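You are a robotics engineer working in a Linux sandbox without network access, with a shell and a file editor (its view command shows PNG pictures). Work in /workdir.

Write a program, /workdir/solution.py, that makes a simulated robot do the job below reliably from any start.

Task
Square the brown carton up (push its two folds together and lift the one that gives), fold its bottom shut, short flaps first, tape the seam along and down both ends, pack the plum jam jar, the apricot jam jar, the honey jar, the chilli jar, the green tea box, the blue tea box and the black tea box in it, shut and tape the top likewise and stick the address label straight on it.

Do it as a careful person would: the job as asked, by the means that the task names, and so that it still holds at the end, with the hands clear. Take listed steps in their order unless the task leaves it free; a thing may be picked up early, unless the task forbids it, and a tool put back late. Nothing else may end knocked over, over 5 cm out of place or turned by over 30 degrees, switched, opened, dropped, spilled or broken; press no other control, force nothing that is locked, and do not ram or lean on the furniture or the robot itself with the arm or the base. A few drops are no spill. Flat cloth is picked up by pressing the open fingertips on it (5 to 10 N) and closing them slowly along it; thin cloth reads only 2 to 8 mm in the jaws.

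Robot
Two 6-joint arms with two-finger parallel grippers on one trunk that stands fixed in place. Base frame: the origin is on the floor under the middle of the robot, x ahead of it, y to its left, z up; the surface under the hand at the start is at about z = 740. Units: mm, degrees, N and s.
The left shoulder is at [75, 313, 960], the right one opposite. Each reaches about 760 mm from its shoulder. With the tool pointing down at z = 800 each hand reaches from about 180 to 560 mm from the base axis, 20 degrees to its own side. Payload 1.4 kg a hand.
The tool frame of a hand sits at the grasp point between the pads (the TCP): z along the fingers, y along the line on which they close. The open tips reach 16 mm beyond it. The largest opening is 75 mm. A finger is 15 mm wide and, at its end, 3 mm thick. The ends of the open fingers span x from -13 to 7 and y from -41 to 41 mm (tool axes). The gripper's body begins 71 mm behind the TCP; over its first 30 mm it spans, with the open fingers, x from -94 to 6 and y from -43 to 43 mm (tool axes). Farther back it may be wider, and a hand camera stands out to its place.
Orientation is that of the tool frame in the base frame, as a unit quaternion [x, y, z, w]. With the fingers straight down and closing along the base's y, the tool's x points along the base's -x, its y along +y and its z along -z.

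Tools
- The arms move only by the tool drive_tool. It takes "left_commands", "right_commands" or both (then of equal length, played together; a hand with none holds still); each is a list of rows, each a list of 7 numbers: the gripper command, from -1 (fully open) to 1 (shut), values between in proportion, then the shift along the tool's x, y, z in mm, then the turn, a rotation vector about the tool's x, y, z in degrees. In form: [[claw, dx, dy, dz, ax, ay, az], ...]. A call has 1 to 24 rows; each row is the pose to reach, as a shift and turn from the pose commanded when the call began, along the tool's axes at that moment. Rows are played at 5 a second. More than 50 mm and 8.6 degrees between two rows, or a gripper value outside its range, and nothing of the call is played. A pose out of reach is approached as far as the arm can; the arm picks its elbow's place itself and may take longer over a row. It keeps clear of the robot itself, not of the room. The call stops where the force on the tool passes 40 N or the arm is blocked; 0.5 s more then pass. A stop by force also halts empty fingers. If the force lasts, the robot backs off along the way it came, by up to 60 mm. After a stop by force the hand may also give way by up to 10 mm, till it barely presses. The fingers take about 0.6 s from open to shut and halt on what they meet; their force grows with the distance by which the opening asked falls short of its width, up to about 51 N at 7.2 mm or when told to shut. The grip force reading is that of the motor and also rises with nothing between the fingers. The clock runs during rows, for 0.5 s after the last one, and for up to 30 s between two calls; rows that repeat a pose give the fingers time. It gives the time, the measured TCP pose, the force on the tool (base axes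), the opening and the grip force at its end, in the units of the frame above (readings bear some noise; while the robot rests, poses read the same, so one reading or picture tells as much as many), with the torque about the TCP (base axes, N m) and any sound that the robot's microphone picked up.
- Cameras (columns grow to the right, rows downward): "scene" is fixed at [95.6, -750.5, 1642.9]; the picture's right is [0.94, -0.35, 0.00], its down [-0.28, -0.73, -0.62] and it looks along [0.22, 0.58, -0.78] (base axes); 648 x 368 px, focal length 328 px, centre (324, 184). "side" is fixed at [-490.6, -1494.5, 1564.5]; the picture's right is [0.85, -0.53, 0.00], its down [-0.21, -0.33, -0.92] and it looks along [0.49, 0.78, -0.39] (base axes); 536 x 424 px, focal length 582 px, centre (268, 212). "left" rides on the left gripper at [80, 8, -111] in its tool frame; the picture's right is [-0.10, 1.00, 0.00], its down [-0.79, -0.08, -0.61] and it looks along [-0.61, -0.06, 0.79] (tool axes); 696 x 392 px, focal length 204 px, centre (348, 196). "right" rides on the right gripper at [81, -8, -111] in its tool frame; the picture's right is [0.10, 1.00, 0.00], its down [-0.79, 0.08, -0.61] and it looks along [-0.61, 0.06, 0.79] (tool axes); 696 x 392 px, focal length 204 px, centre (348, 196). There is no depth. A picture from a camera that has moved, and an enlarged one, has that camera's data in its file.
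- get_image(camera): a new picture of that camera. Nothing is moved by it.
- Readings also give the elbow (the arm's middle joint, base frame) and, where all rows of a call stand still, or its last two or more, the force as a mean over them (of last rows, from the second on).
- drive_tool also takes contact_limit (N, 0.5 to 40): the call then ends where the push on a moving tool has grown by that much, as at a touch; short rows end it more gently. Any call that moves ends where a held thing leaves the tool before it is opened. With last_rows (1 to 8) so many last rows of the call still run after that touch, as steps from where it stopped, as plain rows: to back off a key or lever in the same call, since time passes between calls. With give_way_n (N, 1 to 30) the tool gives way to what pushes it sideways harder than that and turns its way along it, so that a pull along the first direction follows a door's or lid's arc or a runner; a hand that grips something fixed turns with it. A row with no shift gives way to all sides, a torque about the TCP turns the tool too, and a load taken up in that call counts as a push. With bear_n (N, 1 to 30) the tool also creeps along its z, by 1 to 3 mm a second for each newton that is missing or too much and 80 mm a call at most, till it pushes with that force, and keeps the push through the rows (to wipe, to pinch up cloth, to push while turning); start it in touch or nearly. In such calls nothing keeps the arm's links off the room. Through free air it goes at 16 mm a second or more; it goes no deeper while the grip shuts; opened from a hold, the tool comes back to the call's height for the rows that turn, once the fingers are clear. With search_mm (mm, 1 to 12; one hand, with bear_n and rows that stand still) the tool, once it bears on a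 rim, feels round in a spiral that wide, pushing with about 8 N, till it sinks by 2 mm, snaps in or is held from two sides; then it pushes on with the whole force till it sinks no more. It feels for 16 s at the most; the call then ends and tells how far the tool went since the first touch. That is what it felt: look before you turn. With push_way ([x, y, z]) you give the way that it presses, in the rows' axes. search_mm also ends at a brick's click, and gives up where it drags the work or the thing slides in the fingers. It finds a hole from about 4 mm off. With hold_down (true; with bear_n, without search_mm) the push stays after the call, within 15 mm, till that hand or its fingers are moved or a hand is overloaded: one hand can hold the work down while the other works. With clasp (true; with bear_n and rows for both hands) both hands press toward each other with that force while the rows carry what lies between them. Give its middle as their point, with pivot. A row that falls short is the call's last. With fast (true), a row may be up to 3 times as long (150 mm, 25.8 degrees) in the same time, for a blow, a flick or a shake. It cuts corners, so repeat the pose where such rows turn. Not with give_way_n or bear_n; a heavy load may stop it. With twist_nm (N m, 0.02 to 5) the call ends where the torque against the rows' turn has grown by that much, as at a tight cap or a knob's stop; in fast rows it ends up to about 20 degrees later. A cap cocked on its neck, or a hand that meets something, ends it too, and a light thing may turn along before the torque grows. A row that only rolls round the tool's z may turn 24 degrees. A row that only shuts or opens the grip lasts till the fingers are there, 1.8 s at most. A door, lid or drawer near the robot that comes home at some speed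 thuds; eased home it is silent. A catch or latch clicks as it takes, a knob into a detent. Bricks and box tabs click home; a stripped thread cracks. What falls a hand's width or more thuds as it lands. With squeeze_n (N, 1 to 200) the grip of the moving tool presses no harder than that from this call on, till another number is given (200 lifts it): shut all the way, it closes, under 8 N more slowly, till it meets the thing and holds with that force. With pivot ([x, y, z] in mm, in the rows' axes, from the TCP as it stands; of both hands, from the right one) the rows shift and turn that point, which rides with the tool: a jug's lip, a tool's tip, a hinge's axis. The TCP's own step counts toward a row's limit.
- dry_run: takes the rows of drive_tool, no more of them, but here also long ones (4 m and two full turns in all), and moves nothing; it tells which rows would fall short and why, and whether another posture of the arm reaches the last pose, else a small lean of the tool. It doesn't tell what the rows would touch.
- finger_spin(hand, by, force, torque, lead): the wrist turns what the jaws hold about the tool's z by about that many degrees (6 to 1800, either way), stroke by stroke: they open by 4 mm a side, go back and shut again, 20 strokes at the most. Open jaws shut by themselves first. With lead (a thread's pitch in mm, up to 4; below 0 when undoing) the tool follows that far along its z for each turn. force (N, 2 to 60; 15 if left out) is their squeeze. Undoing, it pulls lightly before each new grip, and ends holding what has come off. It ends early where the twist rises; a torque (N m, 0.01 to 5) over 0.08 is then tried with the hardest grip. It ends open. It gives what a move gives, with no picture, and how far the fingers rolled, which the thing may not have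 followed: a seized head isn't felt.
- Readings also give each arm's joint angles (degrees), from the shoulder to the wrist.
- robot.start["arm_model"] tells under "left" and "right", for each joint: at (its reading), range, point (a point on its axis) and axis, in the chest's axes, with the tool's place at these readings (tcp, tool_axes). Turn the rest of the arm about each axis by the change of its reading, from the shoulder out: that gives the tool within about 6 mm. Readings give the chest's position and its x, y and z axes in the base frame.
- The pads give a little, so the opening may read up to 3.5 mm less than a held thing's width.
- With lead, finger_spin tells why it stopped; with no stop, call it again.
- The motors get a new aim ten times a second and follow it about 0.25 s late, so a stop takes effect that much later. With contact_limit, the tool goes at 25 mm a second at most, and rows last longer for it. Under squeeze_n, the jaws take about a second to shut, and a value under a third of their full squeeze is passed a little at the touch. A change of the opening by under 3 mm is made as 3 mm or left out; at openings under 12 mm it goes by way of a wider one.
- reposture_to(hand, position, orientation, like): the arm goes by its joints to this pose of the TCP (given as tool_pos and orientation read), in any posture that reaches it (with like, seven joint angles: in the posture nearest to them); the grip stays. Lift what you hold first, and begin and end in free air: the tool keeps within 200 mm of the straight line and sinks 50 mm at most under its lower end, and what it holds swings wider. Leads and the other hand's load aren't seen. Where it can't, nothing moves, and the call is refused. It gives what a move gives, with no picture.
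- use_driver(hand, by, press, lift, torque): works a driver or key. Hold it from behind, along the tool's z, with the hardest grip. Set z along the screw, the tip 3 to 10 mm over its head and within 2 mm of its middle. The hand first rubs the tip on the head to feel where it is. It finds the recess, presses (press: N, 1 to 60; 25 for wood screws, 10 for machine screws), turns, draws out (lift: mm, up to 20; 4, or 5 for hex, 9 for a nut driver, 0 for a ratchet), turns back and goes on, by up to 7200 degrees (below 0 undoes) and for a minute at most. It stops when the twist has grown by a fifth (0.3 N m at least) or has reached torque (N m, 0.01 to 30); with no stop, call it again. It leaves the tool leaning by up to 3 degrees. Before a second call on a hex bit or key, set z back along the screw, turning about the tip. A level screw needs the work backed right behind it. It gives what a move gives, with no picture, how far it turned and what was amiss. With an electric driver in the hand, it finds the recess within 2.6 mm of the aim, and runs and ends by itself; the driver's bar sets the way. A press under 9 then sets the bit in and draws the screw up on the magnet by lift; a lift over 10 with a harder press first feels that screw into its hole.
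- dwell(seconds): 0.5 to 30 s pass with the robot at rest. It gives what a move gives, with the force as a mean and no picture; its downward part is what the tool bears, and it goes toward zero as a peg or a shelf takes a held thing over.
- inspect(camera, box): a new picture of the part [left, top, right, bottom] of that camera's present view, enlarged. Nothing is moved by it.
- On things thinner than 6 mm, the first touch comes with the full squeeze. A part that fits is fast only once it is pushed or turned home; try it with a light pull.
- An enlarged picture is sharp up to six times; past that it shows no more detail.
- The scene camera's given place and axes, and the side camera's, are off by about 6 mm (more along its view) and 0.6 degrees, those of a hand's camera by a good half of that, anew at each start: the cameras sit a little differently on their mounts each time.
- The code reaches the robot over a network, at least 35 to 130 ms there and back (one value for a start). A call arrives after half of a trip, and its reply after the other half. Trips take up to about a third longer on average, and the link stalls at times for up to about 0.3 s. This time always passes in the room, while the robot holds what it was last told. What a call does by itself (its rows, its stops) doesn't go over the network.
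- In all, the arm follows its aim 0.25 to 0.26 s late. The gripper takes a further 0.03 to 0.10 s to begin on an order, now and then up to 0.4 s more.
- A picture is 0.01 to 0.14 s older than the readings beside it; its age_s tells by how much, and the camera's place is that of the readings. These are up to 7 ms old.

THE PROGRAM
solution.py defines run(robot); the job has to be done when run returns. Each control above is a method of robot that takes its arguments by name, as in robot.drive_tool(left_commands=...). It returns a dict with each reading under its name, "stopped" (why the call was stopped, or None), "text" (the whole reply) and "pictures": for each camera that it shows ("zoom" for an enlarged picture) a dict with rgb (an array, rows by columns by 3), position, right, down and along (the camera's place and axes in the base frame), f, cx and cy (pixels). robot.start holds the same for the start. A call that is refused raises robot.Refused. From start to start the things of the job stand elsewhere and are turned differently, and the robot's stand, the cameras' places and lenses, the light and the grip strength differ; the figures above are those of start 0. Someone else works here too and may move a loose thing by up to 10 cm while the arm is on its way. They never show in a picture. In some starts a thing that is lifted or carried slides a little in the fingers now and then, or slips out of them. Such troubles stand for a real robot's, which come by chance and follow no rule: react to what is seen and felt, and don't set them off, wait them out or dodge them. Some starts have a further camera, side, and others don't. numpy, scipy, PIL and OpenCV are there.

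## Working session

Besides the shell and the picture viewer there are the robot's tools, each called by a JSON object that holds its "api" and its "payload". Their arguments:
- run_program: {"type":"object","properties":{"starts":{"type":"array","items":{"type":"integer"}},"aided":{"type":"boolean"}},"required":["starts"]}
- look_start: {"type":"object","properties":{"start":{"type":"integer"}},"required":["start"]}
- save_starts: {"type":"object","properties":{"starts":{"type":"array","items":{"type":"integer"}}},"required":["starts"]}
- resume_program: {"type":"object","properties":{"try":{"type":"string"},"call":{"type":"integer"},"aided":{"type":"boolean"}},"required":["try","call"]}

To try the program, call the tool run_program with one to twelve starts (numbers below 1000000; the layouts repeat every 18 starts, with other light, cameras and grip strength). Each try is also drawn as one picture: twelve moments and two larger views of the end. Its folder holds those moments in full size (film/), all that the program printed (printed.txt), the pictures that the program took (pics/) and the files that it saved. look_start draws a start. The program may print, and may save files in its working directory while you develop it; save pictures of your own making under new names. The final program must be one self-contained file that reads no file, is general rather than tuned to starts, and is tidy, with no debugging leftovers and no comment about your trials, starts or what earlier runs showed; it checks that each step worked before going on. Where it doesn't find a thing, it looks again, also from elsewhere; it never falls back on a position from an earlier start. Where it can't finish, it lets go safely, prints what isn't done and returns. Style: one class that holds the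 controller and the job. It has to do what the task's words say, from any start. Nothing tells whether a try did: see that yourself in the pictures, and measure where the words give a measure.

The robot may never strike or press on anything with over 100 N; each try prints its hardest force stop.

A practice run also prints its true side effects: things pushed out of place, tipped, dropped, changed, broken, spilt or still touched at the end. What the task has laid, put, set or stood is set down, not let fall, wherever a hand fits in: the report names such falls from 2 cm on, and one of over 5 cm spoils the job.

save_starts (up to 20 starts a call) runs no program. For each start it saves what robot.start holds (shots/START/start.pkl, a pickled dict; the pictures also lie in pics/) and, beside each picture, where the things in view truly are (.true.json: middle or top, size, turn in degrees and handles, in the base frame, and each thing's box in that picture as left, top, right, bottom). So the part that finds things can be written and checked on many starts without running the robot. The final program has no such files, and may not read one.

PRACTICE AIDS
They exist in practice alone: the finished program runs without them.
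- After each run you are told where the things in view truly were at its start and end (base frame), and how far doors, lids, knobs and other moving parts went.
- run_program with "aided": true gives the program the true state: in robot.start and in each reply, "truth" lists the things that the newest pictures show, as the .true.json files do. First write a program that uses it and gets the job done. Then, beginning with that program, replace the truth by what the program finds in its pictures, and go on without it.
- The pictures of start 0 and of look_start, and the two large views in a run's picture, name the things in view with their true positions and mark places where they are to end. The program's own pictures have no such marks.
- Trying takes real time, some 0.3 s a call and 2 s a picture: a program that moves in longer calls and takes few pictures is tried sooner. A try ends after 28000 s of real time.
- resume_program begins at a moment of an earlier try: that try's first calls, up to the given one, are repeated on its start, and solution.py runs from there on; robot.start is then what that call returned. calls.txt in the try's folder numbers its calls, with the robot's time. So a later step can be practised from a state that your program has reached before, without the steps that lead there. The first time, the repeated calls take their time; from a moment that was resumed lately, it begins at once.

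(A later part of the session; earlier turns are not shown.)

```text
truly, parts that move: brown carton left bottom flap turns from 90 (shut) to 0 (open) degrees: 0 at the start, -0.9 to 120 on the way, 89.7 at the end; brown carton front bottom flap turns from 90 (shut) to 0 (open) degrees: 0 at the start, 0 to 90.3 on the way, 90 at the end; brown carton left wall turns from 90 (shut) to 0 (open) degrees: 2 at the start, 2 to 135 on the way, 88.1 at the end; brown carton back bottom flap turns from 90 (shut) to 0 (open) degrees: 0 at the start, -2.5 to 90.3 on the way, 90 at the end; brown carton right bottom flap turns from 90 (shut) to 0 (open) degrees: -0 at the start, -0.2 to 117.2 on the way, 89.7 at the end; brown carton back wall turns from 90 (shut) to 0 (open) degrees: 178 at the start, 45 to 178 on the way, 91.9 at the end; brown carton right wall turns from 90 (shut) to 0 (open) degrees: 2 at the start, 2 to 135 on the way, 88.1 at the end; brown carton back top flap turns from 90 (shut) to 0 (open) degrees: 0 at the start, -0.9 to 90.3 on the way, 90 at the end
Trying again: stopped in row 3 (right hand): the force on the tool passed its limit at 40 N (the readings are from after the stop); the commanded pose is now the measured one.
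Trying again: stopped in row 5 (left hand): the held thing left the tool; the commanded pose is now the measured one.
Trying again: the left hand has missed a good.
Trying again: a good is not where it was.
Trying again: the left hand has missed a good.
Trying again: the left hand has missed a good.
Trying again: a good is not as it was.
The carton is packed, taped and labelled.

start 81: the program ran to its end; ended at 1445 s after 697 calls; force stops 0; side effects: none; picture: runs/079_start81/film.png
truly, at the start (base frame, mm): brown carton middle [394.0, 58.0, 742.0], turned -81.0 degrees; plum jam jar middle [442.0, 315.0, 771.0], turned -98.0 degrees; brown carton inside top [350.0, 51.0, 828.0], turned -81.0 degrees; apricot jam jar middle [352.0, 262.0, 771.0], turned 178.0 degrees; honey jar middle [725.0, 286.0, 771.0], turned -7.0 degrees; chilli jar middle [485.0, 451.0, 771.0], turned -124.0 degrees; green tea box middle [629.0, 154.0, 774.0], turned -4.0 degrees; blue tea box middle [588.0, 372.0, 774.0], turned 74.0 degrees; black tea box middle [351.0, 364.0, 774.0], turned 4.0 degrees; address label middle [540.0, -483.0, 815.0], turned -63.0 degrees; red tape gun middle [473.0, -296.0, 769.0], turned 2.0 degrees; brown carton right bottom flap middle [337.0, -159.0, 745.0], turned to -0.0 degrees (shut 90.0, open 0.0); brown carton left bottom flap middle [300.0, 79.0, 749.0], turned to 0.0 degrees (shut 90.0, open 0.0); brown carton left wall middle [389.0, 93.0, 749.0], turned to 2.0 degrees (shut 90.0, open 0.0); label feeder middle [563.0, -471.0, 777.0], turned -63.0 degrees; brown carton back bottom flap middle [328.0, -125.0, 752.0], turned to 0.0 degrees (shut 90.0, open 0.0)
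truly, at the end (base frame, mm): brown carton middle [349.0, -53.0, 792.0], turned 92.0 degrees; plum jam jar middle [489.0, -99.0, 778.0], turned 170.0 degrees; brown carton inside top [436.0, -49.0, 748.0], turned 92.0 degrees; apricot jam jar middle [435.0, 43.0, 778.0], turned 98.0 degrees; honey jar middle [480.0, 8.0, 778.0], turned 5.0 degrees; chilli jar middle [392.0, -106.0, 778.0], turned -34.0 degrees; green tea box middle [388.0, 2.0, 781.0], turned -177.0 degrees; blue tea box middle [391.0, -54.0, 777.0], turned -177.0 degrees; black tea box middle [479.0, -48.0, 777.0], turned -176.0 degrees; address label middle [393.0, -44.0, 845.0], turned 2.0 degrees; brown carton left top flap middle [438.0, -125.0, 839.0], turned to 89.9 degrees (shut 90.0, open 0.0); brown carton left wall middle [441.0, -168.0, 792.0], turned to 87.9 degrees (shut 90.0, open 0.0); red tape gun middle [475.0, -295.0, 769.0], turned 1.0 degrees; brown carton front top flap middle [392.0, -51.0, 843.0], turned to 90.1 degrees (shut 90.0, open 0.0); brown carton left bottom flap middle [438.0, -125.0, 745.0], turned to 89.7 degrees (shut 90.0, open 0.0); brown carton right wall middle [431.0, 76.0, 792.0], turned to 87.9 degrees (shut 90.0, open 0.0)
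truly, parts that move: brown carton right bottom flap turns from 90 (shut) to 0 (open) degrees: -0 at the start, -1.4 to 117.5 on the way, 89.8 at the end; brown carton left bottom flap turns from 90 (shut) to 0 (open) degrees: 0 at the start, -0.6 to 120.2 on the way, 89.7 at the end; brown carton left wall turns from 90 (shut) to 0 (open) degrees: 2 at the start, 2 to 135 on the way, 87.9 at the end; brown carton back bottom flap turns from 90 (shut) to 0 (open) degrees: 0 at the start, -3.3 to 90.3 on the way, 90 at the end; brown carton left top flap turns from 90 (shut) to 0 (open) degrees: 0 at the start, -0.1 to 109.4 on the way, 89.9 at the end; brown carton back wall turns from 90 (shut) to 0 (open) degrees: 178 at the start, 45 to 178 on the way, 92.1 at the end; brown carton front bottom flap turns from 90 (shut) to 0 (open) degrees: 0 at the start, 0 to 90.3 on the way, 90 at the end; brown carton back top flap turns from 90 (shut) to 0 (open) degrees: 0 at the start, -0.7 to 90.3 on the way, 90 at the end
Trying again: a good is not as it was.
The carton is packed, taped and labelled.

start 82: the program ran to its end; ended at 1477 s after 692 calls; force stops 0; side effects: none; picture: runs/079_start82/film.png
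truly, at the start (base frame, mm): plum jam jar middle [373.0, 320.0, 771.0], turned -142.0 degrees; brown carton inside top [449.0, 139.0, 828.0], turned -104.0 degrees; apricot jam jar middle [401.0, 516.0, 771.0], turned -115.0 degrees; honey jar middle [674.0, 235.0, 771.0], turned -27.0 degrees; chilli jar middle [374.0, 409.0, 771.0], turned -65.0 degrees; green tea box middle [749.0, 303.0, 774.0], turned -2.0 degrees; blue tea box middle [610.0, 432.0, 774.0], turned 28.0 degrees; black tea box middle [471.0, 311.0, 774.0], turned 103.0 degrees; address label middle [561.0, -427.0, 815.0], turned -99.0 degrees; brown carton back bottom flap middle [361.0, -14.0, 752.0], turned to 0.0 degrees (shut 90.0, open 0.0); brown carton right bottom flap middle [356.0, -50.0, 745.0], turned to -0.0 degrees (shut 90.0, open 0.0); brown carton left bottom flap middle [414.0, 184.0, 749.0], turned to 0.0 degrees (shut 90.0, open 0.0); brown carton front bottom flap middle [402.0, 150.0, 742.0], turned to 0.0 degrees (shut 90.0, open 0.0); brown carton back wall middle [452.0, -37.0, 752.0], turned to 178.0 degrees (shut 90.0, open 0.0); brown carton left wall middle [501.0, 162.0, 749.0], turned to 2.0 degrees (shut 90.0, open 0.0); brown carton back top flap middle [543.0, -60.0, 752.0], turned to 0.0 degrees (shut 90.0, open 0.0)
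truly, at the end (base frame, mm): brown carton middle [335.0, -29.0, 792.0], turned 93.0 degrees; plum jam jar middle [471.0, 37.0, 778.0], turned 47.0 degrees; brown carton inside top [421.0, -25.0, 748.0], turned 93.0 degrees; apricot jam jar middle [425.0, 60.0, 778.0], turned -120.0 degrees; honey jar middle [381.0, -81.0, 778.0], turned 155.0 degrees; chilli jar middle [483.0, -74.0, 778.0], turned 122.0 degrees; green tea box middle [368.0, 25.0, 781.0], turned 2.0 degrees; blue tea box middle [375.0, -25.0, 777.0], turned 2.0 degrees; black tea box middle [474.0, -23.0, 777.0], turned -177.0 degrees; address label middle [383.0, -25.0, 845.0], turned 3.0 degrees; brown carton left top flap middle [425.0, -103.0, 839.0], turned to 89.8 degrees (shut 90.0, open 0.0); red tape gun middle [444.0, -249.0, 769.0], turned -4.0 degrees; brown carton left wall middle [428.0, -146.0, 792.0], turned to 89.5 degrees (shut 90.0, open 0.0); brown carton right wall middle [415.0, 97.0, 792.0], turned to 89.5 degrees (shut 90.0, open 0.0); brown carton right top flap middle [418.0, 54.0, 839.0], turned to 89.8 degrees (shut 90.0, open 0.0); brown carton front top flap middle [378.0, -27.0, 843.0], turned to 90.1 degrees (shut 90.0, open 0.0)
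truly, parts that move: brown carton back bottom flap turns from 90 (shut) to 0 (open) degrees: 0 at the start, 0 to 90.3 on the way, 90 at the end; brown carton right bottom flap turns from 90 (shut) to 0 (open) degrees: -0 at the start, -0.3 to 122.1 on the way, 89.7 at the end; brown carton left bottom flap turns from 90 (shut) to 0 (open) degrees: 0 at the start, 0 to 123.2 on the way, 89.7 at the end; brown carton front bottom flap turns from 90 (shut) to 0 (open) degrees: 0 at the start, 0 to 90.3 on the way, 90 at the end; brown carton back wall turns from 90 (shut) to 0 (open) degrees: 178 at the start, 45 to 178 on the way, 90.5 at the end; brown carton left wall turns from 90 (shut) to 0 (open) degrees: 2 at the start, 2 to 135 on the way, 89.5 at the end; brown carton back top flap turns from 90 (shut) to 0 (open) degrees: 0 at the start, -0.6 to 90.3 on the way, 90 at the end; brown carton left top flap turns from 90 (shut) to 0 (open) degrees: 0 at the start, -0.2 to 109.4 on the way, 89.8 at the end
The carton is packed, taped and labelled.

start 83: the program ran to its end; ended at 1003 s after 410 calls; force stops 0; side effects: none; picture: runs/079_start83/film.png
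truly, at the start (base frame, mm): brown carton middle [363.0, 70.0, 742.0], turned -90.0 degrees; plum jam jar middle [265.0, 231.0, 771.0], turned 84.0 degrees; brown carton inside top [318.0, 70.0, 828.0], turned -90.0 degrees; apricot jam jar middle [247.0, 410.0, 771.0], turned -60.0 degrees; honey jar middle [244.0, 335.0, 771.0], turned 79.0 degrees; chilli jar middle [457.0, 430.0, 771.0], turned -53.0 degrees; green tea box middle [403.0, 331.0, 774.0], turned 124.0 degrees; blue tea box middle [482.0, 348.0, 774.0], turned 44.0 degrees; black tea box middle [575.0, 246.0, 774.0], turned 152.0 degrees; address label middle [413.0, -455.0, 815.0], turned -90.0 degrees; brown carton front bottom flap middle [269.0, 70.0, 742.0], turned to 0.0 degrees (shut 90.0, open 0.0); brown carton left bottom flap middle [273.0, 105.0, 749.0], turned to 0.0 degrees (shut 90.0, open 0.0); brown carton back bottom flap middle [269.0, -100.0, 752.0], turned to 0.0 degrees (shut 90.0, open 0.0); brown carton left wall middle [363.0, 105.0, 749.0], turned to 2.0 degrees (shut 90.0, open 0.0); brown carton back wall middle [363.0, -100.0, 752.0], turned to 178.0 degrees (shut 90.0, open 0.0); brown carton front top flap middle [457.0, 70.0, 742.0], turned to 0.0 degrees (shut 90.0, open 0.0)
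truly, at the end (base frame, mm): brown carton middle [455.0, 57.0, 742.0], turned -91.0 degrees; plum jam jar middle [259.0, 241.0, 771.0], turned 93.0 degrees; brown carton inside top [410.0, 58.0, 828.0], turned -91.0 degrees; apricot jam jar middle [247.0, 410.0, 771.0], turned -60.0 degrees; honey jar middle [244.0, 335.0, 771.0], turned 79.0 degrees; chilli jar middle [457.0, 430.0, 771.0], turned -53.0 degrees; green tea box middle [403.0, 331.0, 774.0], turned 124.0 degrees; blue tea box middle [482.0, 348.0, 774.0], turned 44.0 degrees; black tea box middle [575.0, 246.0, 774.0], turned 152.0 degrees; address label middle [413.0, -455.0, 815.0], turned -90.0 degrees; brown carton right bottom flap middle [362.0, -133.0, 789.0], turned to -0.0 degrees (shut 90.0, open 0.0); brown carton back bottom flap middle [359.0, -83.0, 840.0], turned to 0.0 degrees (shut 90.0, open 0.0); label feeder middle [439.0, -455.0, 777.0], turned -90.0 degrees; brown carton left bottom flap middle [366.0, 109.0, 792.0], turned to -0.0 degrees (shut 90.0, open 0.0); brown carton right wall middle [452.0, -135.0, 789.0], turned to 33.6 degrees (shut 90.0, open 0.0); brown carton back wall middle [452.0, -84.0, 840.0], turned to 146.4 degrees (shut 90.0, open 0.0)
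truly, parts that move: brown carton front bottom flap turns from 90 (shut) to 0 (open) degrees: 0 at the start, 0 to 0.1 on the way, 0.1 at the end; brown carton left bottom flap turns from 90 (shut) to 0 (open) degrees: 0 at the start, 0 to 0 on the way, -0 at the end; brown carton back bottom flap turns from 90 (shut) to 0 (open) degrees: 0 at the start, 0 to 0 on the way, 0 at the end; brown carton left wall turns from 90 (shut) to 0 (open) degrees: 2 at the start, 2 to 135 on the way, 33.6 at the end; brown carton back wall turns from 90 (shut) to 0 (open) degrees: 178 at the start, 45 to 178 on the way, 146.4 at the end; brown carton front top flap turns from 90 (shut) to 0 (open) degrees: 0 at the start, 0 to 0.2 on the way, 0.2 at the end; brown carton right bottom flap turns from 90 (shut) to 0 (open) degrees: -0 at the start, -0 to -0 on the way, -0 at the end; brown carton right wall turns from 90 (shut) to 0 (open) degrees: 2 at the start, 2 to 135 on the way, 33.6 at the end
Trying again: the carton is not to be seen.
Trying again: the carton is not to be seen.
Trying again: the carton is not to be seen.
Trying again: the carton is not to be seen.
Trying again: the carton is not to be seen.
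Stopped: the carton is not to be seen. Not done: shutting and taping the bottom, turning it upright, sliding it to the goods, packing, shutting and taping the top, turning it for the label, putting the tape gun back, labelling.

start 84: the program ran to its end; ended at 1461 s after 699 calls; force stops 0; side effects: none; picture: runs/079_start84/film.png
truly, at the start (base frame, mm): brown carton middle [376.0, 16.0, 742.0], turned -85.0 degrees; plum jam jar middle [199.0, 187.0, 771.0], turned -71.0 degrees; brown carton inside top [332.0, 12.0, 828.0], turned -85.0 degrees; apricot jam jar middle [191.0, 31.0, 771.0], turned 66.0 degrees; honey jar middle [370.0, 303.0, 771.0], turned 33.0 degrees; chilli jar middle [470.0, 205.0, 771.0], turned -46.0 degrees; green tea box middle [375.0, 422.0, 774.0], turned -20.0 degrees; blue tea box middle [248.0, 299.0, 774.0], turned 145.0 degrees; black tea box middle [298.0, 209.0, 774.0], turned -153.0 degrees; address label middle [369.0, -512.0, 815.0], turned -110.0 degrees; brown carton left bottom flap middle [284.0, 44.0, 749.0], turned to 0.0 degrees (shut 90.0, open 0.0); brown carton front bottom flap middle [283.0, 8.0, 742.0], turned to 0.0 degrees (shut 90.0, open 0.0); brown carton left wall middle [373.0, 51.0, 749.0], turned to 2.0 degrees (shut 90.0, open 0.0); brown carton back bottom flap middle [296.0, -161.0, 752.0], turned to 0.0 degrees (shut 90.0, open 0.0); brown carton back wall middle [390.0, -153.0, 752.0], turned to 178.0 degrees (shut 90.0, open 0.0); brown carton right bottom flap middle [303.0, -196.0, 745.0], turned to -0.0 degrees (shut 90.0, open 0.0)
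truly, at the end (base frame, mm): brown carton middle [336.0, -54.0, 792.0], turned 89.0 degrees; brown carton inside top [423.0, -55.0, 748.0], turned 89.0 degrees; honey jar middle [474.0, -117.0, 778.0], turned -150.0 degrees; chilli jar middle [430.0, 33.0, 778.0], turned 133.0 degrees; green tea box middle [379.0, -59.0, 777.0], turned -1.0 degrees; black tea box middle [384.0, -7.0, 781.0], turned 178.0 degrees; address label middle [380.0, -41.0, 845.0], turned -1.0 degrees; red tape gun middle [411.0, -350.0, 769.0], turned 3.0 degrees; brown carton left top flap middle [421.0, -132.0, 839.0], turned to 89.8 degrees (shut 90.0, open 0.0); brown carton left wall middle [421.0, -175.0, 792.0], turned to 88.8 degrees (shut 90.0, open 0.0); label feeder middle [393.0, -520.0, 777.0], turned -110.0 degrees; brown carton front top flap middle [379.0, -54.0, 843.0], turned to 90.1 degrees (shut 90.0, open 0.0); brown carton left bottom flap middle [421.0, -132.0, 745.0], turned to 89.7 degrees (shut 90.0, open 0.0); brown carton right wall middle [425.0, 68.0, 792.0], turned to 88.8 degrees (shut 90.0, open 0.0); brown carton right top flap middle [425.0, 25.0, 839.0], turned to 89.8 degrees (shut 90.0, open 0.0); brown carton back top flap middle [467.0, -52.0, 843.0], turned to 90.0 degrees (shut 90.0, open 0.0)
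truly, parts that move: brown carton left bottom flap turns from 90 (shut) to 0 (open) degrees: 0 at the start, -0.2 to 118.8 on the way, 89.7 at the end; brown carton front bottom flap turns from 90 (shut) to 0 (open) degrees: 0 at the start, 0 to 90.3 on the way, 90 at the end; brown carton left wall turns from 90 (shut) to 0 (open) degrees: 2 at the start, 2 to 135 on the way, 88.8 at the end; brown carton back bottom flap turns from 90 (shut) to 0 (open) degrees: 0 at the start, 0 to 90.3 on the way, 90 at the end; brown carton back wall turns from 90 (shut) to 0 (open) degrees: 178 at the start, 45 to 178 on the way, 91.2 at the end; brown carton right bottom flap turns from 90 (shut) to 0 (open) degrees: -0 at the start, -0.5 to 118.5 on the way, 89.7 at the end; brown carton right wall turns from 90 (shut) to 0 (open) degrees: 2 at the start, 2 to 135 on the way, 88.8 at the end; brown carton back top flap turns from 90 (shut) to 0 (open) degrees: 0 at the start, -1.1 to 90.3 on the way, 90 at the end
The carton is packed, taped and labelled.

start 85: the program ran to its end; ended at 1598 s after 764 calls; force stops 0; side effects: none; picture: runs/079_start85/film.png
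truly, at the start (base frame, mm): brown carton middle [463.0, 120.0, 742.0], turned -90.0 degrees; plum jam jar middle [370.0, 307.0, 771.0], turned 166.0 degrees; brown carton inside top [418.0, 120.0, 828.0], turned -90.0 degrees; apricot jam jar middle [459.0, 485.0, 771.0], turned -27.0 degrees; honey jar middle [683.0, 284.0, 771.0], turned -160.0 degrees; chilli jar middle [640.0, 175.0, 771.0], turned 151.0 degrees; green tea box middle [649.0, 94.0, 774.0], turned 85.0 degrees; blue tea box middle [625.0, 387.0, 774.0], turned -177.0 degrees; black tea box middle [533.0, 327.0, 774.0], turned 30.0 degrees; address label middle [513.0, -405.0, 815.0], turned -90.0 degrees; brown carton left bottom flap middle [373.0, 155.0, 749.0], turned to 0.0 degrees (shut 90.0, open 0.0); brown carton front bottom flap middle [369.0, 120.0, 742.0], turned to 0.0 degrees (shut 90.0, open 0.0); label feeder middle [539.0, -405.0, 777.0], turned -90.0 degrees; brown carton left wall middle [463.0, 155.0, 749.0], turned to 2.0 degrees (shut 90.0, open 0.0); red tape gun middle [477.0, -262.0, 769.0], turned 0.0 degrees; brown carton left top flap middle [553.0, 155.0, 749.0], turned to 0.0 degrees (shut 90.0, open 0.0)
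truly, at the end (base frame, mm): brown carton middle [315.0, -44.0, 792.0], turned 93.0 degrees; plum jam jar middle [451.0, -92.0, 778.0], turned 32.0 degrees; brown carton inside top [402.0, -38.0, 748.0], turned 93.0 degrees; apricot jam jar middle [360.0, -97.0, 778.0], turned -157.0 degrees; honey jar middle [443.0, 19.0, 778.0], turned 57.0 degrees; chilli jar middle [396.0, 52.0, 778.0], turned -118.0 degrees; green tea box middle [357.0, -43.0, 777.0], turned 4.0 degrees; blue tea box middle [356.0, 9.0, 781.0], turned 4.0 degrees; black tea box middle [452.0, -35.0, 777.0], turned -176.0 degrees; address label middle [359.0, -37.0, 845.0], turned 3.0 degrees; brown carton left top flap middle [407.0, -117.0, 839.0], turned to 89.9 degrees (shut 90.0, open 0.0); brown carton left wall middle [410.0, -160.0, 792.0], turned to 90.3 degrees (shut 90.0, open 0.0); red tape gun middle [474.0, -264.0, 769.0], turned -1.0 degrees; brown carton front top flap middle [359.0, -41.0, 843.0], turned to 90.1 degrees (shut 90.0, open 0.0); brown carton right wall middle [395.0, 83.0, 792.0], turned to 90.3 degrees (shut 90.0, open 0.0); brown carton right top flap middle [397.0, 40.0, 839.0], turned to 89.9 degrees (shut 90.0, open 0.0)
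truly, parts that move: brown carton left bottom flap turns from 90 (shut) to 0 (open) degrees: 0 at the start, -0.2 to 120.7 on the way, 89.7 at the end; brown carton front bottom flap turns from 90 (shut) to 0 (open) degrees: 0 at the start, 0 to 90.3 on the way, 90 at the end; brown carton left wall turns from 90 (shut) to 0 (open) degrees: 2 at the start, 2 to 135 on the way, 90.3 at the end; brown carton left top flap turns from 90 (shut) to 0 (open) degrees: 0 at the start, -9.8 to 109.4 on the way, 89.9 at the end; brown carton right bottom flap turns from 90 (shut) to 0 (open) degrees: -0 at the start, -0.9 to 116.9 on the way, 89.7 at the end; brown carton back bottom flap turns from 90 (shut) to 0 (open) degrees: 0 at the start, -3.5 to 90.3 on the way, 90 at the end; brown carton back wall turns from 90 (shut) to 0 (open) degrees: 178 at the start, 45 to 178 on the way, 89.7 at the end; brown carton right wall turns from 90 (shut) to 0 (open) degrees: 2 at the start, 2 to 135 on the way, 90.3 at the end
Trying again: the left hand has missed a long flap.
Trying again: the tape gun has turned in the fingers.
The carton is packed, taped and labelled.

start 86: the program ran to its end; ended at 1477 s after 698 calls; force stops 0; side effects: none; picture: runs/079_start86/film.png
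truly, at the start (base frame, mm): plum jam jar middle [390.0, 351.0, 771.0], turned -69.0 degrees; brown carton inside top [468.0, 120.0, 828.0], turned -90.0 degrees; apricot jam jar middle [368.0, 451.0, 771.0], turned 99.0 degrees; honey jar middle [540.0, 272.0, 771.0], turned -94.0 degrees; chilli jar middle [695.0, 157.0, 771.0], turned -34.0 degrees; green tea box middle [752.0, 257.0, 774.0], turned -130.0 degrees; blue tea box middle [489.0, 421.0, 774.0], turned -45.0 degrees; black tea box middle [679.0, 366.0, 774.0], turned -71.0 degrees; address label middle [563.0, -405.0, 815.0], turned -90.0 degrees; brown carton back bottom flap middle [419.0, -50.0, 752.0], turned to 0.0 degrees (shut 90.0, open 0.0); brown carton right bottom flap middle [423.0, -85.0, 745.0], turned to -0.0 degrees (shut 90.0, open 0.0); brown carton front bottom flap middle [419.0, 120.0, 742.0], turned to 0.0 degrees (shut 90.0, open 0.0); brown carton left bottom flap middle [423.0, 155.0, 749.0], turned to 0.0 degrees (shut 90.0, open 0.0); brown carton back wall middle [513.0, -50.0, 752.0], turned to 178.0 degrees (shut 90.0, open 0.0); brown carton right wall middle [513.0, -85.0, 745.0], turned to 2.0 degrees (shut 90.0, open 0.0); brown carton left wall middle [513.0, 155.0, 749.0], turned to 2.0 degrees (shut 90.0, open 0.0)
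truly, at the end (base frame, mm): brown carton middle [339.0, -44.0, 792.0], turned 90.0 degrees; plum jam jar middle [472.0, -104.0, 778.0], turned 3.0 degrees; brown carton inside top [426.0, -45.0, 748.0], turned 90.0 degrees; apricot jam jar middle [380.0, -101.0, 778.0], turned 175.0 degrees; honey jar middle [471.0, 16.0, 778.0], turned -106.0 degrees; chilli jar middle [428.0, 47.0, 778.0], turned -116.0 degrees; green tea box middle [374.0, 7.0, 781.0], turned 179.0 degrees; blue tea box middle [475.0, -47.0, 777.0], turned -180.0 degrees; black tea box middle [376.0, -44.0, 777.0], turned 179.0 degrees; address label middle [383.0, -45.0, 845.0], turned 0.0 degrees; brown carton left top flap middle [424.0, -121.0, 839.0], turned to 89.8 degrees (shut 90.0, open 0.0); brown carton left wall middle [425.0, -164.0, 792.0], turned to 87.9 degrees (shut 90.0, open 0.0); brown carton front top flap middle [382.0, -45.0, 843.0], turned to 90.1 degrees (shut 90.0, open 0.0); red tape gun middle [518.0, -265.0, 769.0], turned -2.0 degrees; brown carton right wall middle [427.0, 80.0, 792.0], turned to 87.9 degrees (shut 90.0, open 0.0); brown carton left bottom flap middle [424.0, -121.0, 745.0], turned to 89.7 degrees (shut 90.0, open 0.0)
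truly, parts that move: brown carton back bottom flap turns from 90 (shut) to 0 (open) degrees: 0 at the start, -1.2 to 90.3 on the way, 90 at the end; brown carton right bottom flap turns from 90 (shut) to 0 (open) degrees: -0 at the start, -0 to 119.3 on the way, 89.7 at the end; brown carton front bottom flap turns from 90 (shut) to 0 (open) degrees: 0 at the start, -0.1 to 90.3 on the way, 90 at the end; brown carton left bottom flap turns from 90 (shut) to 0 (open) degrees: 0 at the start, 0 to 122.4 on the way, 89.7 at the end; brown carton back wall turns from 90 (shut) to 0 (open) degrees: 178 at the start, 45 to 178 on the way, 92.1 at the end; brown carton right wall turns from 90 (shut) to 0 (open) degrees: 2 at the start, 2 to 135 on the way, 87.9 at the end; brown carton left wall turns from 90 (shut) to 0 (open) degrees: 2 at the start, 2 to 135 on the way, 87.9 at the end; brown carton back top flap turns from 90 (shut) to 0 (open) degrees: 0 at the start, -0.2 to 90.3 on the way, 90 at the end
Trying again: stopped in row 5 (left hand): the held thing left the tool; the commanded pose is now the measured one.
The carton is packed, taped and labelled.

start 87: the program ran to its end; ended at 1472 s after 696 calls; force stops 0; side effects: none; picture: runs/079_start87/film.png
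truly, at the start (base frame, mm): brown carton middle [463.0, 70.0, 742.0], turned -90.0 degrees; plum jam jar middle [343.0, 237.0, 771.0], turned -158.0 degrees; brown carton inside top [418.0, 70.0, 828.0], turned -90.0 degrees; apricot jam jar middle [340.0, 377.0, 771.0], turned 73.0 degrees; honey jar middle [478.0, 342.0, 771.0], turned -95.0 degrees; chilli jar middle [429.0, 412.0, 771.0], turned 163.0 degrees; green tea box middle [541.0, 331.0, 774.0], turned 80.0 degrees; blue tea box middle [631.0, 294.0, 774.0], turned 121.0 degrees; black tea box middle [644.0, 83.0, 774.0], turned -38.0 degrees; address label middle [513.0, -455.0, 815.0], turned -90.0 degrees; brown carton back bottom flap middle [369.0, -100.0, 752.0], turned to 0.0 degrees (shut 90.0, open 0.0); brown carton front bottom flap middle [369.0, 70.0, 742.0], turned to 0.0 degrees (shut 90.0, open 0.0); brown carton right bottom flap middle [373.0, -135.0, 745.0], turned to -0.0 degrees (shut 90.0, open 0.0); brown carton left bottom flap middle [373.0, 105.0, 749.0], turned to 0.0 degrees (shut 90.0, open 0.0); brown carton back wall middle [463.0, -100.0, 752.0], turned to 178.0 degrees (shut 90.0, open 0.0); brown carton right wall middle [463.0, -135.0, 745.0], turned to 2.0 degrees (shut 90.0, open 0.0)
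truly, at the end (base frame, mm): brown carton middle [336.0, -53.0, 792.0], turned 92.0 degrees; plum jam jar middle [380.0, -107.0, 778.0], turned 150.0 degrees; brown carton inside top [423.0, -51.0, 748.0], turned 92.0 degrees; apricot jam jar middle [480.0, -106.0, 778.0], turned -129.0 degrees; honey jar middle [474.0, 8.0, 778.0], turned 99.0 degrees; chilli jar middle [422.0, 37.0, 778.0], turned -42.0 degrees; green tea box middle [381.0, -59.0, 777.0], turned -178.0 degrees; blue tea box middle [380.0, -4.0, 781.0], turned 1.0 degrees; black tea box middle [469.0, -50.0, 777.0], turned 1.0 degrees; address label middle [383.0, -48.0, 845.0], turned 0.0 degrees; brown carton left top flap middle [425.0, -129.0, 839.0], turned to 89.8 degrees (shut 90.0, open 0.0); brown carton left wall middle [426.0, -172.0, 792.0], turned to 89.7 degrees (shut 90.0, open 0.0); red tape gun middle [478.0, -311.0, 769.0], turned -1.0 degrees; brown carton front top flap middle [379.0, -52.0, 843.0], turned to 90.1 degrees (shut 90.0, open 0.0); brown carton left bottom flap middle [425.0, -129.0, 745.0], turned to 89.7 degrees (shut 90.0, open 0.0); brown carton right wall middle [420.0, 71.0, 792.0], turned to 89.7 degrees (shut 90.0, open 0.0)
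truly, parts that move: brown carton back bottom flap turns from 90 (shut) to 0 (open) degrees: 0 at the start, 0 to 90.3 on the way, 90 at the end; brown carton front bottom flap turns from 90 (shut) to 0 (open) degrees: 0 at the start, -0.7 to 90.3 on the way, 90 at the end; brown carton right bottom flap turns from 90 (shut) to 0 (open) degrees: -0 at the start, -0.5 to 117.9 on the way, 89.7 at the end; brown carton left bottom flap turns from 90 (shut) to 0 (open) degrees: 0 at the start, 0 to 121.5 on the way, 89.7 at the end; brown carton back wall turns from 90 (shut) to 0 (open) degrees: 178 at the start, 45 to 178 on the way, 90.3 at the end; brown carton right wall turns from 90 (shut) to 0 (open) degrees: 2 at the start, 2 to 135 on the way, 89.7 at the end; brown carton back top flap turns from 90 (shut) to 0 (open) degrees: 0 at the start, -0.7 to 90.2 on the way, 90 at the end; brown carton left wall turns from 90 (shut) to 0 (open) degrees: 2 at the start, 2 to 135 on the way, 89.7 at the end
Trying again: a good is not as it was.
The carton is packed, taped and labelled.

start 88: the program ran to its end; ended at 1698 s after 816 calls; force stops 0; side effects: none; picture: runs/079_start88/film.png
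truly, at the start (base frame, mm): brown carton middle [364.0, 111.0, 742.0], turned -71.0 degrees; plum jam jar middle [413.0, 388.0, 771.0], turned -83.0 degrees; brown carton inside top [321.0, 97.0, 828.0], turned -71.0 degrees; apricot jam jar middle [387.0, 463.0, 771.0], turned 174.0 degrees; honey jar middle [369.0, 288.0, 771.0], turned -71.0 degrees; chilli jar middle [287.0, 365.0, 771.0], turned -35.0 degrees; green tea box middle [517.0, 362.0, 774.0], turned -115.0 degrees; blue tea box middle [582.0, 191.0, 774.0], turned 72.0 degrees; black tea box middle [451.0, 553.0, 774.0], turned -121.0 degrees; address label middle [421.0, -445.0, 815.0], turned -94.0 degrees; brown carton front bottom flap middle [275.0, 81.0, 742.0], turned to 0.0 degrees (shut 90.0, open 0.0); brown carton left bottom flap middle [267.0, 115.0, 749.0], turned to 0.0 degrees (shut 90.0, open 0.0); brown carton back bottom flap middle [330.0, -80.0, 752.0], turned to 0.0 degrees (shut 90.0, open 0.0); brown carton left wall middle [352.0, 144.0, 749.0], turned to 2.0 degrees (shut 90.0, open 0.0); brown carton back wall middle [419.0, -50.0, 752.0], turned to 178.0 degrees (shut 90.0, open 0.0); brown carton right bottom flap middle [345.0, -112.0, 745.0], turned to -0.0 degrees (shut 90.0, open 0.0)
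truly, at the end (base frame, mm): brown carton middle [331.0, -41.0, 792.0], turned 93.0 degrees; plum jam jar middle [463.0, 22.0, 778.0], turned -74.0 degrees; brown carton inside top [418.0, -36.0, 748.0], turned 93.0 degrees; apricot jam jar middle [467.0, -89.0, 778.0], turned 82.0 degrees; honey jar middle [371.0, -96.0, 778.0], turned 5.0 degrees; chilli jar middle [411.0, 49.0, 778.0], turned -93.0 degrees; green tea box middle [464.0, -37.0, 777.0], turned -176.0 degrees; blue tea box middle [373.0, -44.0, 777.0], turned -177.0 degrees; black tea box middle [371.0, 10.0, 781.0], turned 2.0 degrees; address label middle [380.0, -31.0, 845.0], turned 3.0 degrees; brown carton left top flap middle [421.0, -113.0, 839.0], turned to 89.9 degrees (shut 90.0, open 0.0); red tape gun middle [437.0, -260.0, 769.0], turned 3.0 degrees; brown carton left wall middle [425.0, -156.0, 792.0], turned to 89.0 degrees (shut 90.0, open 0.0); label feeder middle [448.0, -446.0, 777.0], turned -94.0 degrees; brown carton right wall middle [411.0, 87.0, 792.0], turned to 89.0 degrees (shut 90.0, open 0.0); brown carton right top flap middle [414.0, 44.0, 839.0], turned to 89.9 degrees (shut 90.0, open 0.0)
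truly, parts that move: brown carton front bottom flap turns from 90 (shut) to 0 (open) degrees: 0 at the start, 0 to 90.3 on the way, 90 at the end; brown carton left bottom flap turns from 90 (shut) to 0 (open) degrees: 0 at the start, -0.3 to 119.9 on the way, 89.7 at the end; brown carton back bottom flap turns from 90 (shut) to 0 (open) degrees: 0 at the start, -0.2 to 90.3 on the way, 90 at the end; brown carton left wall turns from 90 (shut) to 0 (open) degrees: 2 at the start, 2 to 135 on the way, 89 at the end; brown carton back wall turns from 90 (shut) to 0 (open) degrees: 178 at the start, 45 to 178 on the way, 91 at the end; brown carton right bottom flap turns from 90 (shut) to 0 (open) degrees: -0 at the start, -0.1 to 117 on the way, 89.7 at the end; brown carton left top flap turns from 90 (shut) to 0 (open) degrees: 0 at the start, 0 to 109.4 on the way, 89.9 at the end; brown carton back top flap turns from 90 (shut) to 0 (open) degrees: 0 at the start, -0.9 to 90.3 on the way, 90 at the end
Trying again: the carton doesn't open.
The carton is packed, taped and labelled.

start 89: the program ran to its end; ended at 1479 s after 679 calls; force stops 1, the hardest at 40 N; side effects: none; picture: runs/079_start89/film.png
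truly, at the start (base frame, mm): brown carton middle [487.0, 93.0, 742.0], turned -103.0 degrees; plum jam jar middle [324.0, 286.0, 771.0], turned -38.0 degrees; brown carton inside top [443.0, 103.0, 828.0], turned -103.0 degrees; apricot jam jar middle [441.0, 319.0, 771.0], turned -25.0 degrees; honey jar middle [424.0, 410.0, 771.0], turned -131.0 degrees; chilli jar middle [589.0, 366.0, 771.0], turned -31.0 degrees; green tea box middle [292.0, 94.0, 774.0], turned -91.0 degrees; blue tea box middle [547.0, 285.0, 774.0], turned -168.0 degrees; black tea box middle [677.0, 331.0, 774.0], turned -37.0 degrees; address label middle [444.0, -462.0, 815.0], turned -93.0 degrees; brown carton back bottom flap middle [358.0, -52.0, 752.0], turned to 0.0 degrees (shut 90.0, open 0.0); brown carton back wall middle [449.0, -73.0, 752.0], turned to 178.0 degrees (shut 90.0, open 0.0); brown carton left bottom flap middle [407.0, 147.0, 749.0], turned to 0.0 degrees (shut 90.0, open 0.0); brown carton front bottom flap middle [395.0, 114.0, 742.0], turned to 0.0 degrees (shut 90.0, open 0.0); brown carton back top flap middle [541.0, -93.0, 752.0], turned to 0.0 degrees (shut 90.0, open 0.0); brown carton left wall middle [494.0, 127.0, 749.0], turned to 2.0 degrees (shut 90.0, open 0.0)
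truly, at the end (base frame, mm): brown carton middle [338.0, -55.0, 792.0], turned 91.0 degrees; plum jam jar middle [427.0, 41.0, 778.0], turned -180.0 degrees; brown carton inside top [425.0, -53.0, 748.0], turned 91.0 degrees; apricot jam jar middle [471.0, -104.0, 778.0], turned -103.0 degrees; honey jar middle [379.0, -108.0, 778.0], turned -42.0 degrees; chilli jar middle [474.0, 4.0, 778.0], turned 32.0 degrees; green tea box middle [471.0, -51.0, 777.0], turned 1.0 degrees; blue tea box middle [371.0, -56.0, 777.0], turned 0.0 degrees; black tea box middle [376.0, 1.0, 781.0], turned -179.0 degrees; address label middle [382.0, -47.0, 845.0], turned 1.0 degrees; brown carton left top flap middle [425.0, -129.0, 839.0], turned to 89.8 degrees (shut 90.0, open 0.0); brown carton left wall middle [428.0, -172.0, 792.0], turned to 88.1 degrees (shut 90.0, open 0.0); red tape gun middle [444.0, -310.0, 769.0], turned 4.0 degrees; label feeder middle [470.0, -464.0, 777.0], turned -93.0 degrees; brown carton front top flap middle [381.0, -54.0, 843.0], turned to 90.1 degrees (shut 90.0, open 0.0); brown carton left bottom flap middle [425.0, -129.0, 745.0], turned to 89.7 degrees (shut 90.0, open 0.0)
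truly, parts that move: brown carton back bottom flap turns from 90 (shut) to 0 (open) degrees: 0 at the start, -0.9 to 90.3 on the way, 90 at the end; brown carton back wall turns from 90 (shut) to 0 (open) degrees: 178 at the start, 45 to 178 on the way, 91.9 at the end; brown carton left bottom flap turns from 90 (shut) to 0 (open) degrees: 0 at the start, 0 to 126.2 on the way, 89.7 at the end; brown carton front bottom flap turns from 90 (shut) to 0 (open) degrees: 0 at the start, 0 to 90.3 on the way, 90 at the end; brown carton back top flap turns from 90 (shut) to 0 (open) degrees: 0 at the start, -1 to 90.3 on the way, 90 at the end; brown carton left wall turns from 90 (shut) to 0 (open) degrees: 2 at the start, 2 to 135 on the way, 88.1 at the end; brown carton right bottom flap turns from 90 (shut) to 0 (open) degrees: -0 at the start, -1.4 to 119 on the way, 89.7 at the end; brown carton right wall turns from 90 (shut) to 0 (open) degrees: 2 at the start, 2 to 135 on the way, 88.1 at the end
Trying again: stopped in row 8 (left hand): the force on the tool passed its limit at 40 N (the readings are from after the stop); the commanded pose is now the measured one.
Trying again: a good is not as it was.
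The carton is packed, taped and labelled.
```

```bash
cd /workdir; cp solution.py /tmp/solution_079.py; ls runs/079_start83 runs/079_start83/film; ls runs/079_start83/pics | wc -l; cat runs/079_start83/printed.txt | head; head -5 runs/079_start83/calls.txt | cut -c1-200
```

```text
runs/079_start83:
calls.txt
film
film.png
pics
printed.txt
solution.py

runs/079_start83/film:
00_0s.png
01_44s.png
02_75s.png
03_119s.png
04_159s.png
05_228s.png
06_307s.png
07_435s.png
08_540s.png
09_747s.png
10_877s.png
11_1003s.png
238
Trying again: the carton is not to be seen.
Trying again: the carton is not to be seen.
Trying again: the carton is not to be seen.
Trying again: the carton is not to be seen.
Trying again: the carton is not to be seen.
Stopped: the carton is not to be seen. Not done: shutting and taping the bottom, turning it upright, sliding it to the goods, packing, shutting and taping the top, turning it for the label, putting the tape gun back, labelling.
1 4.2 s drive_tool
2 5.8 s drive_tool
3 5.9 s get_image
4 6.0 s get_image
5 9.7 s drive_tool
```

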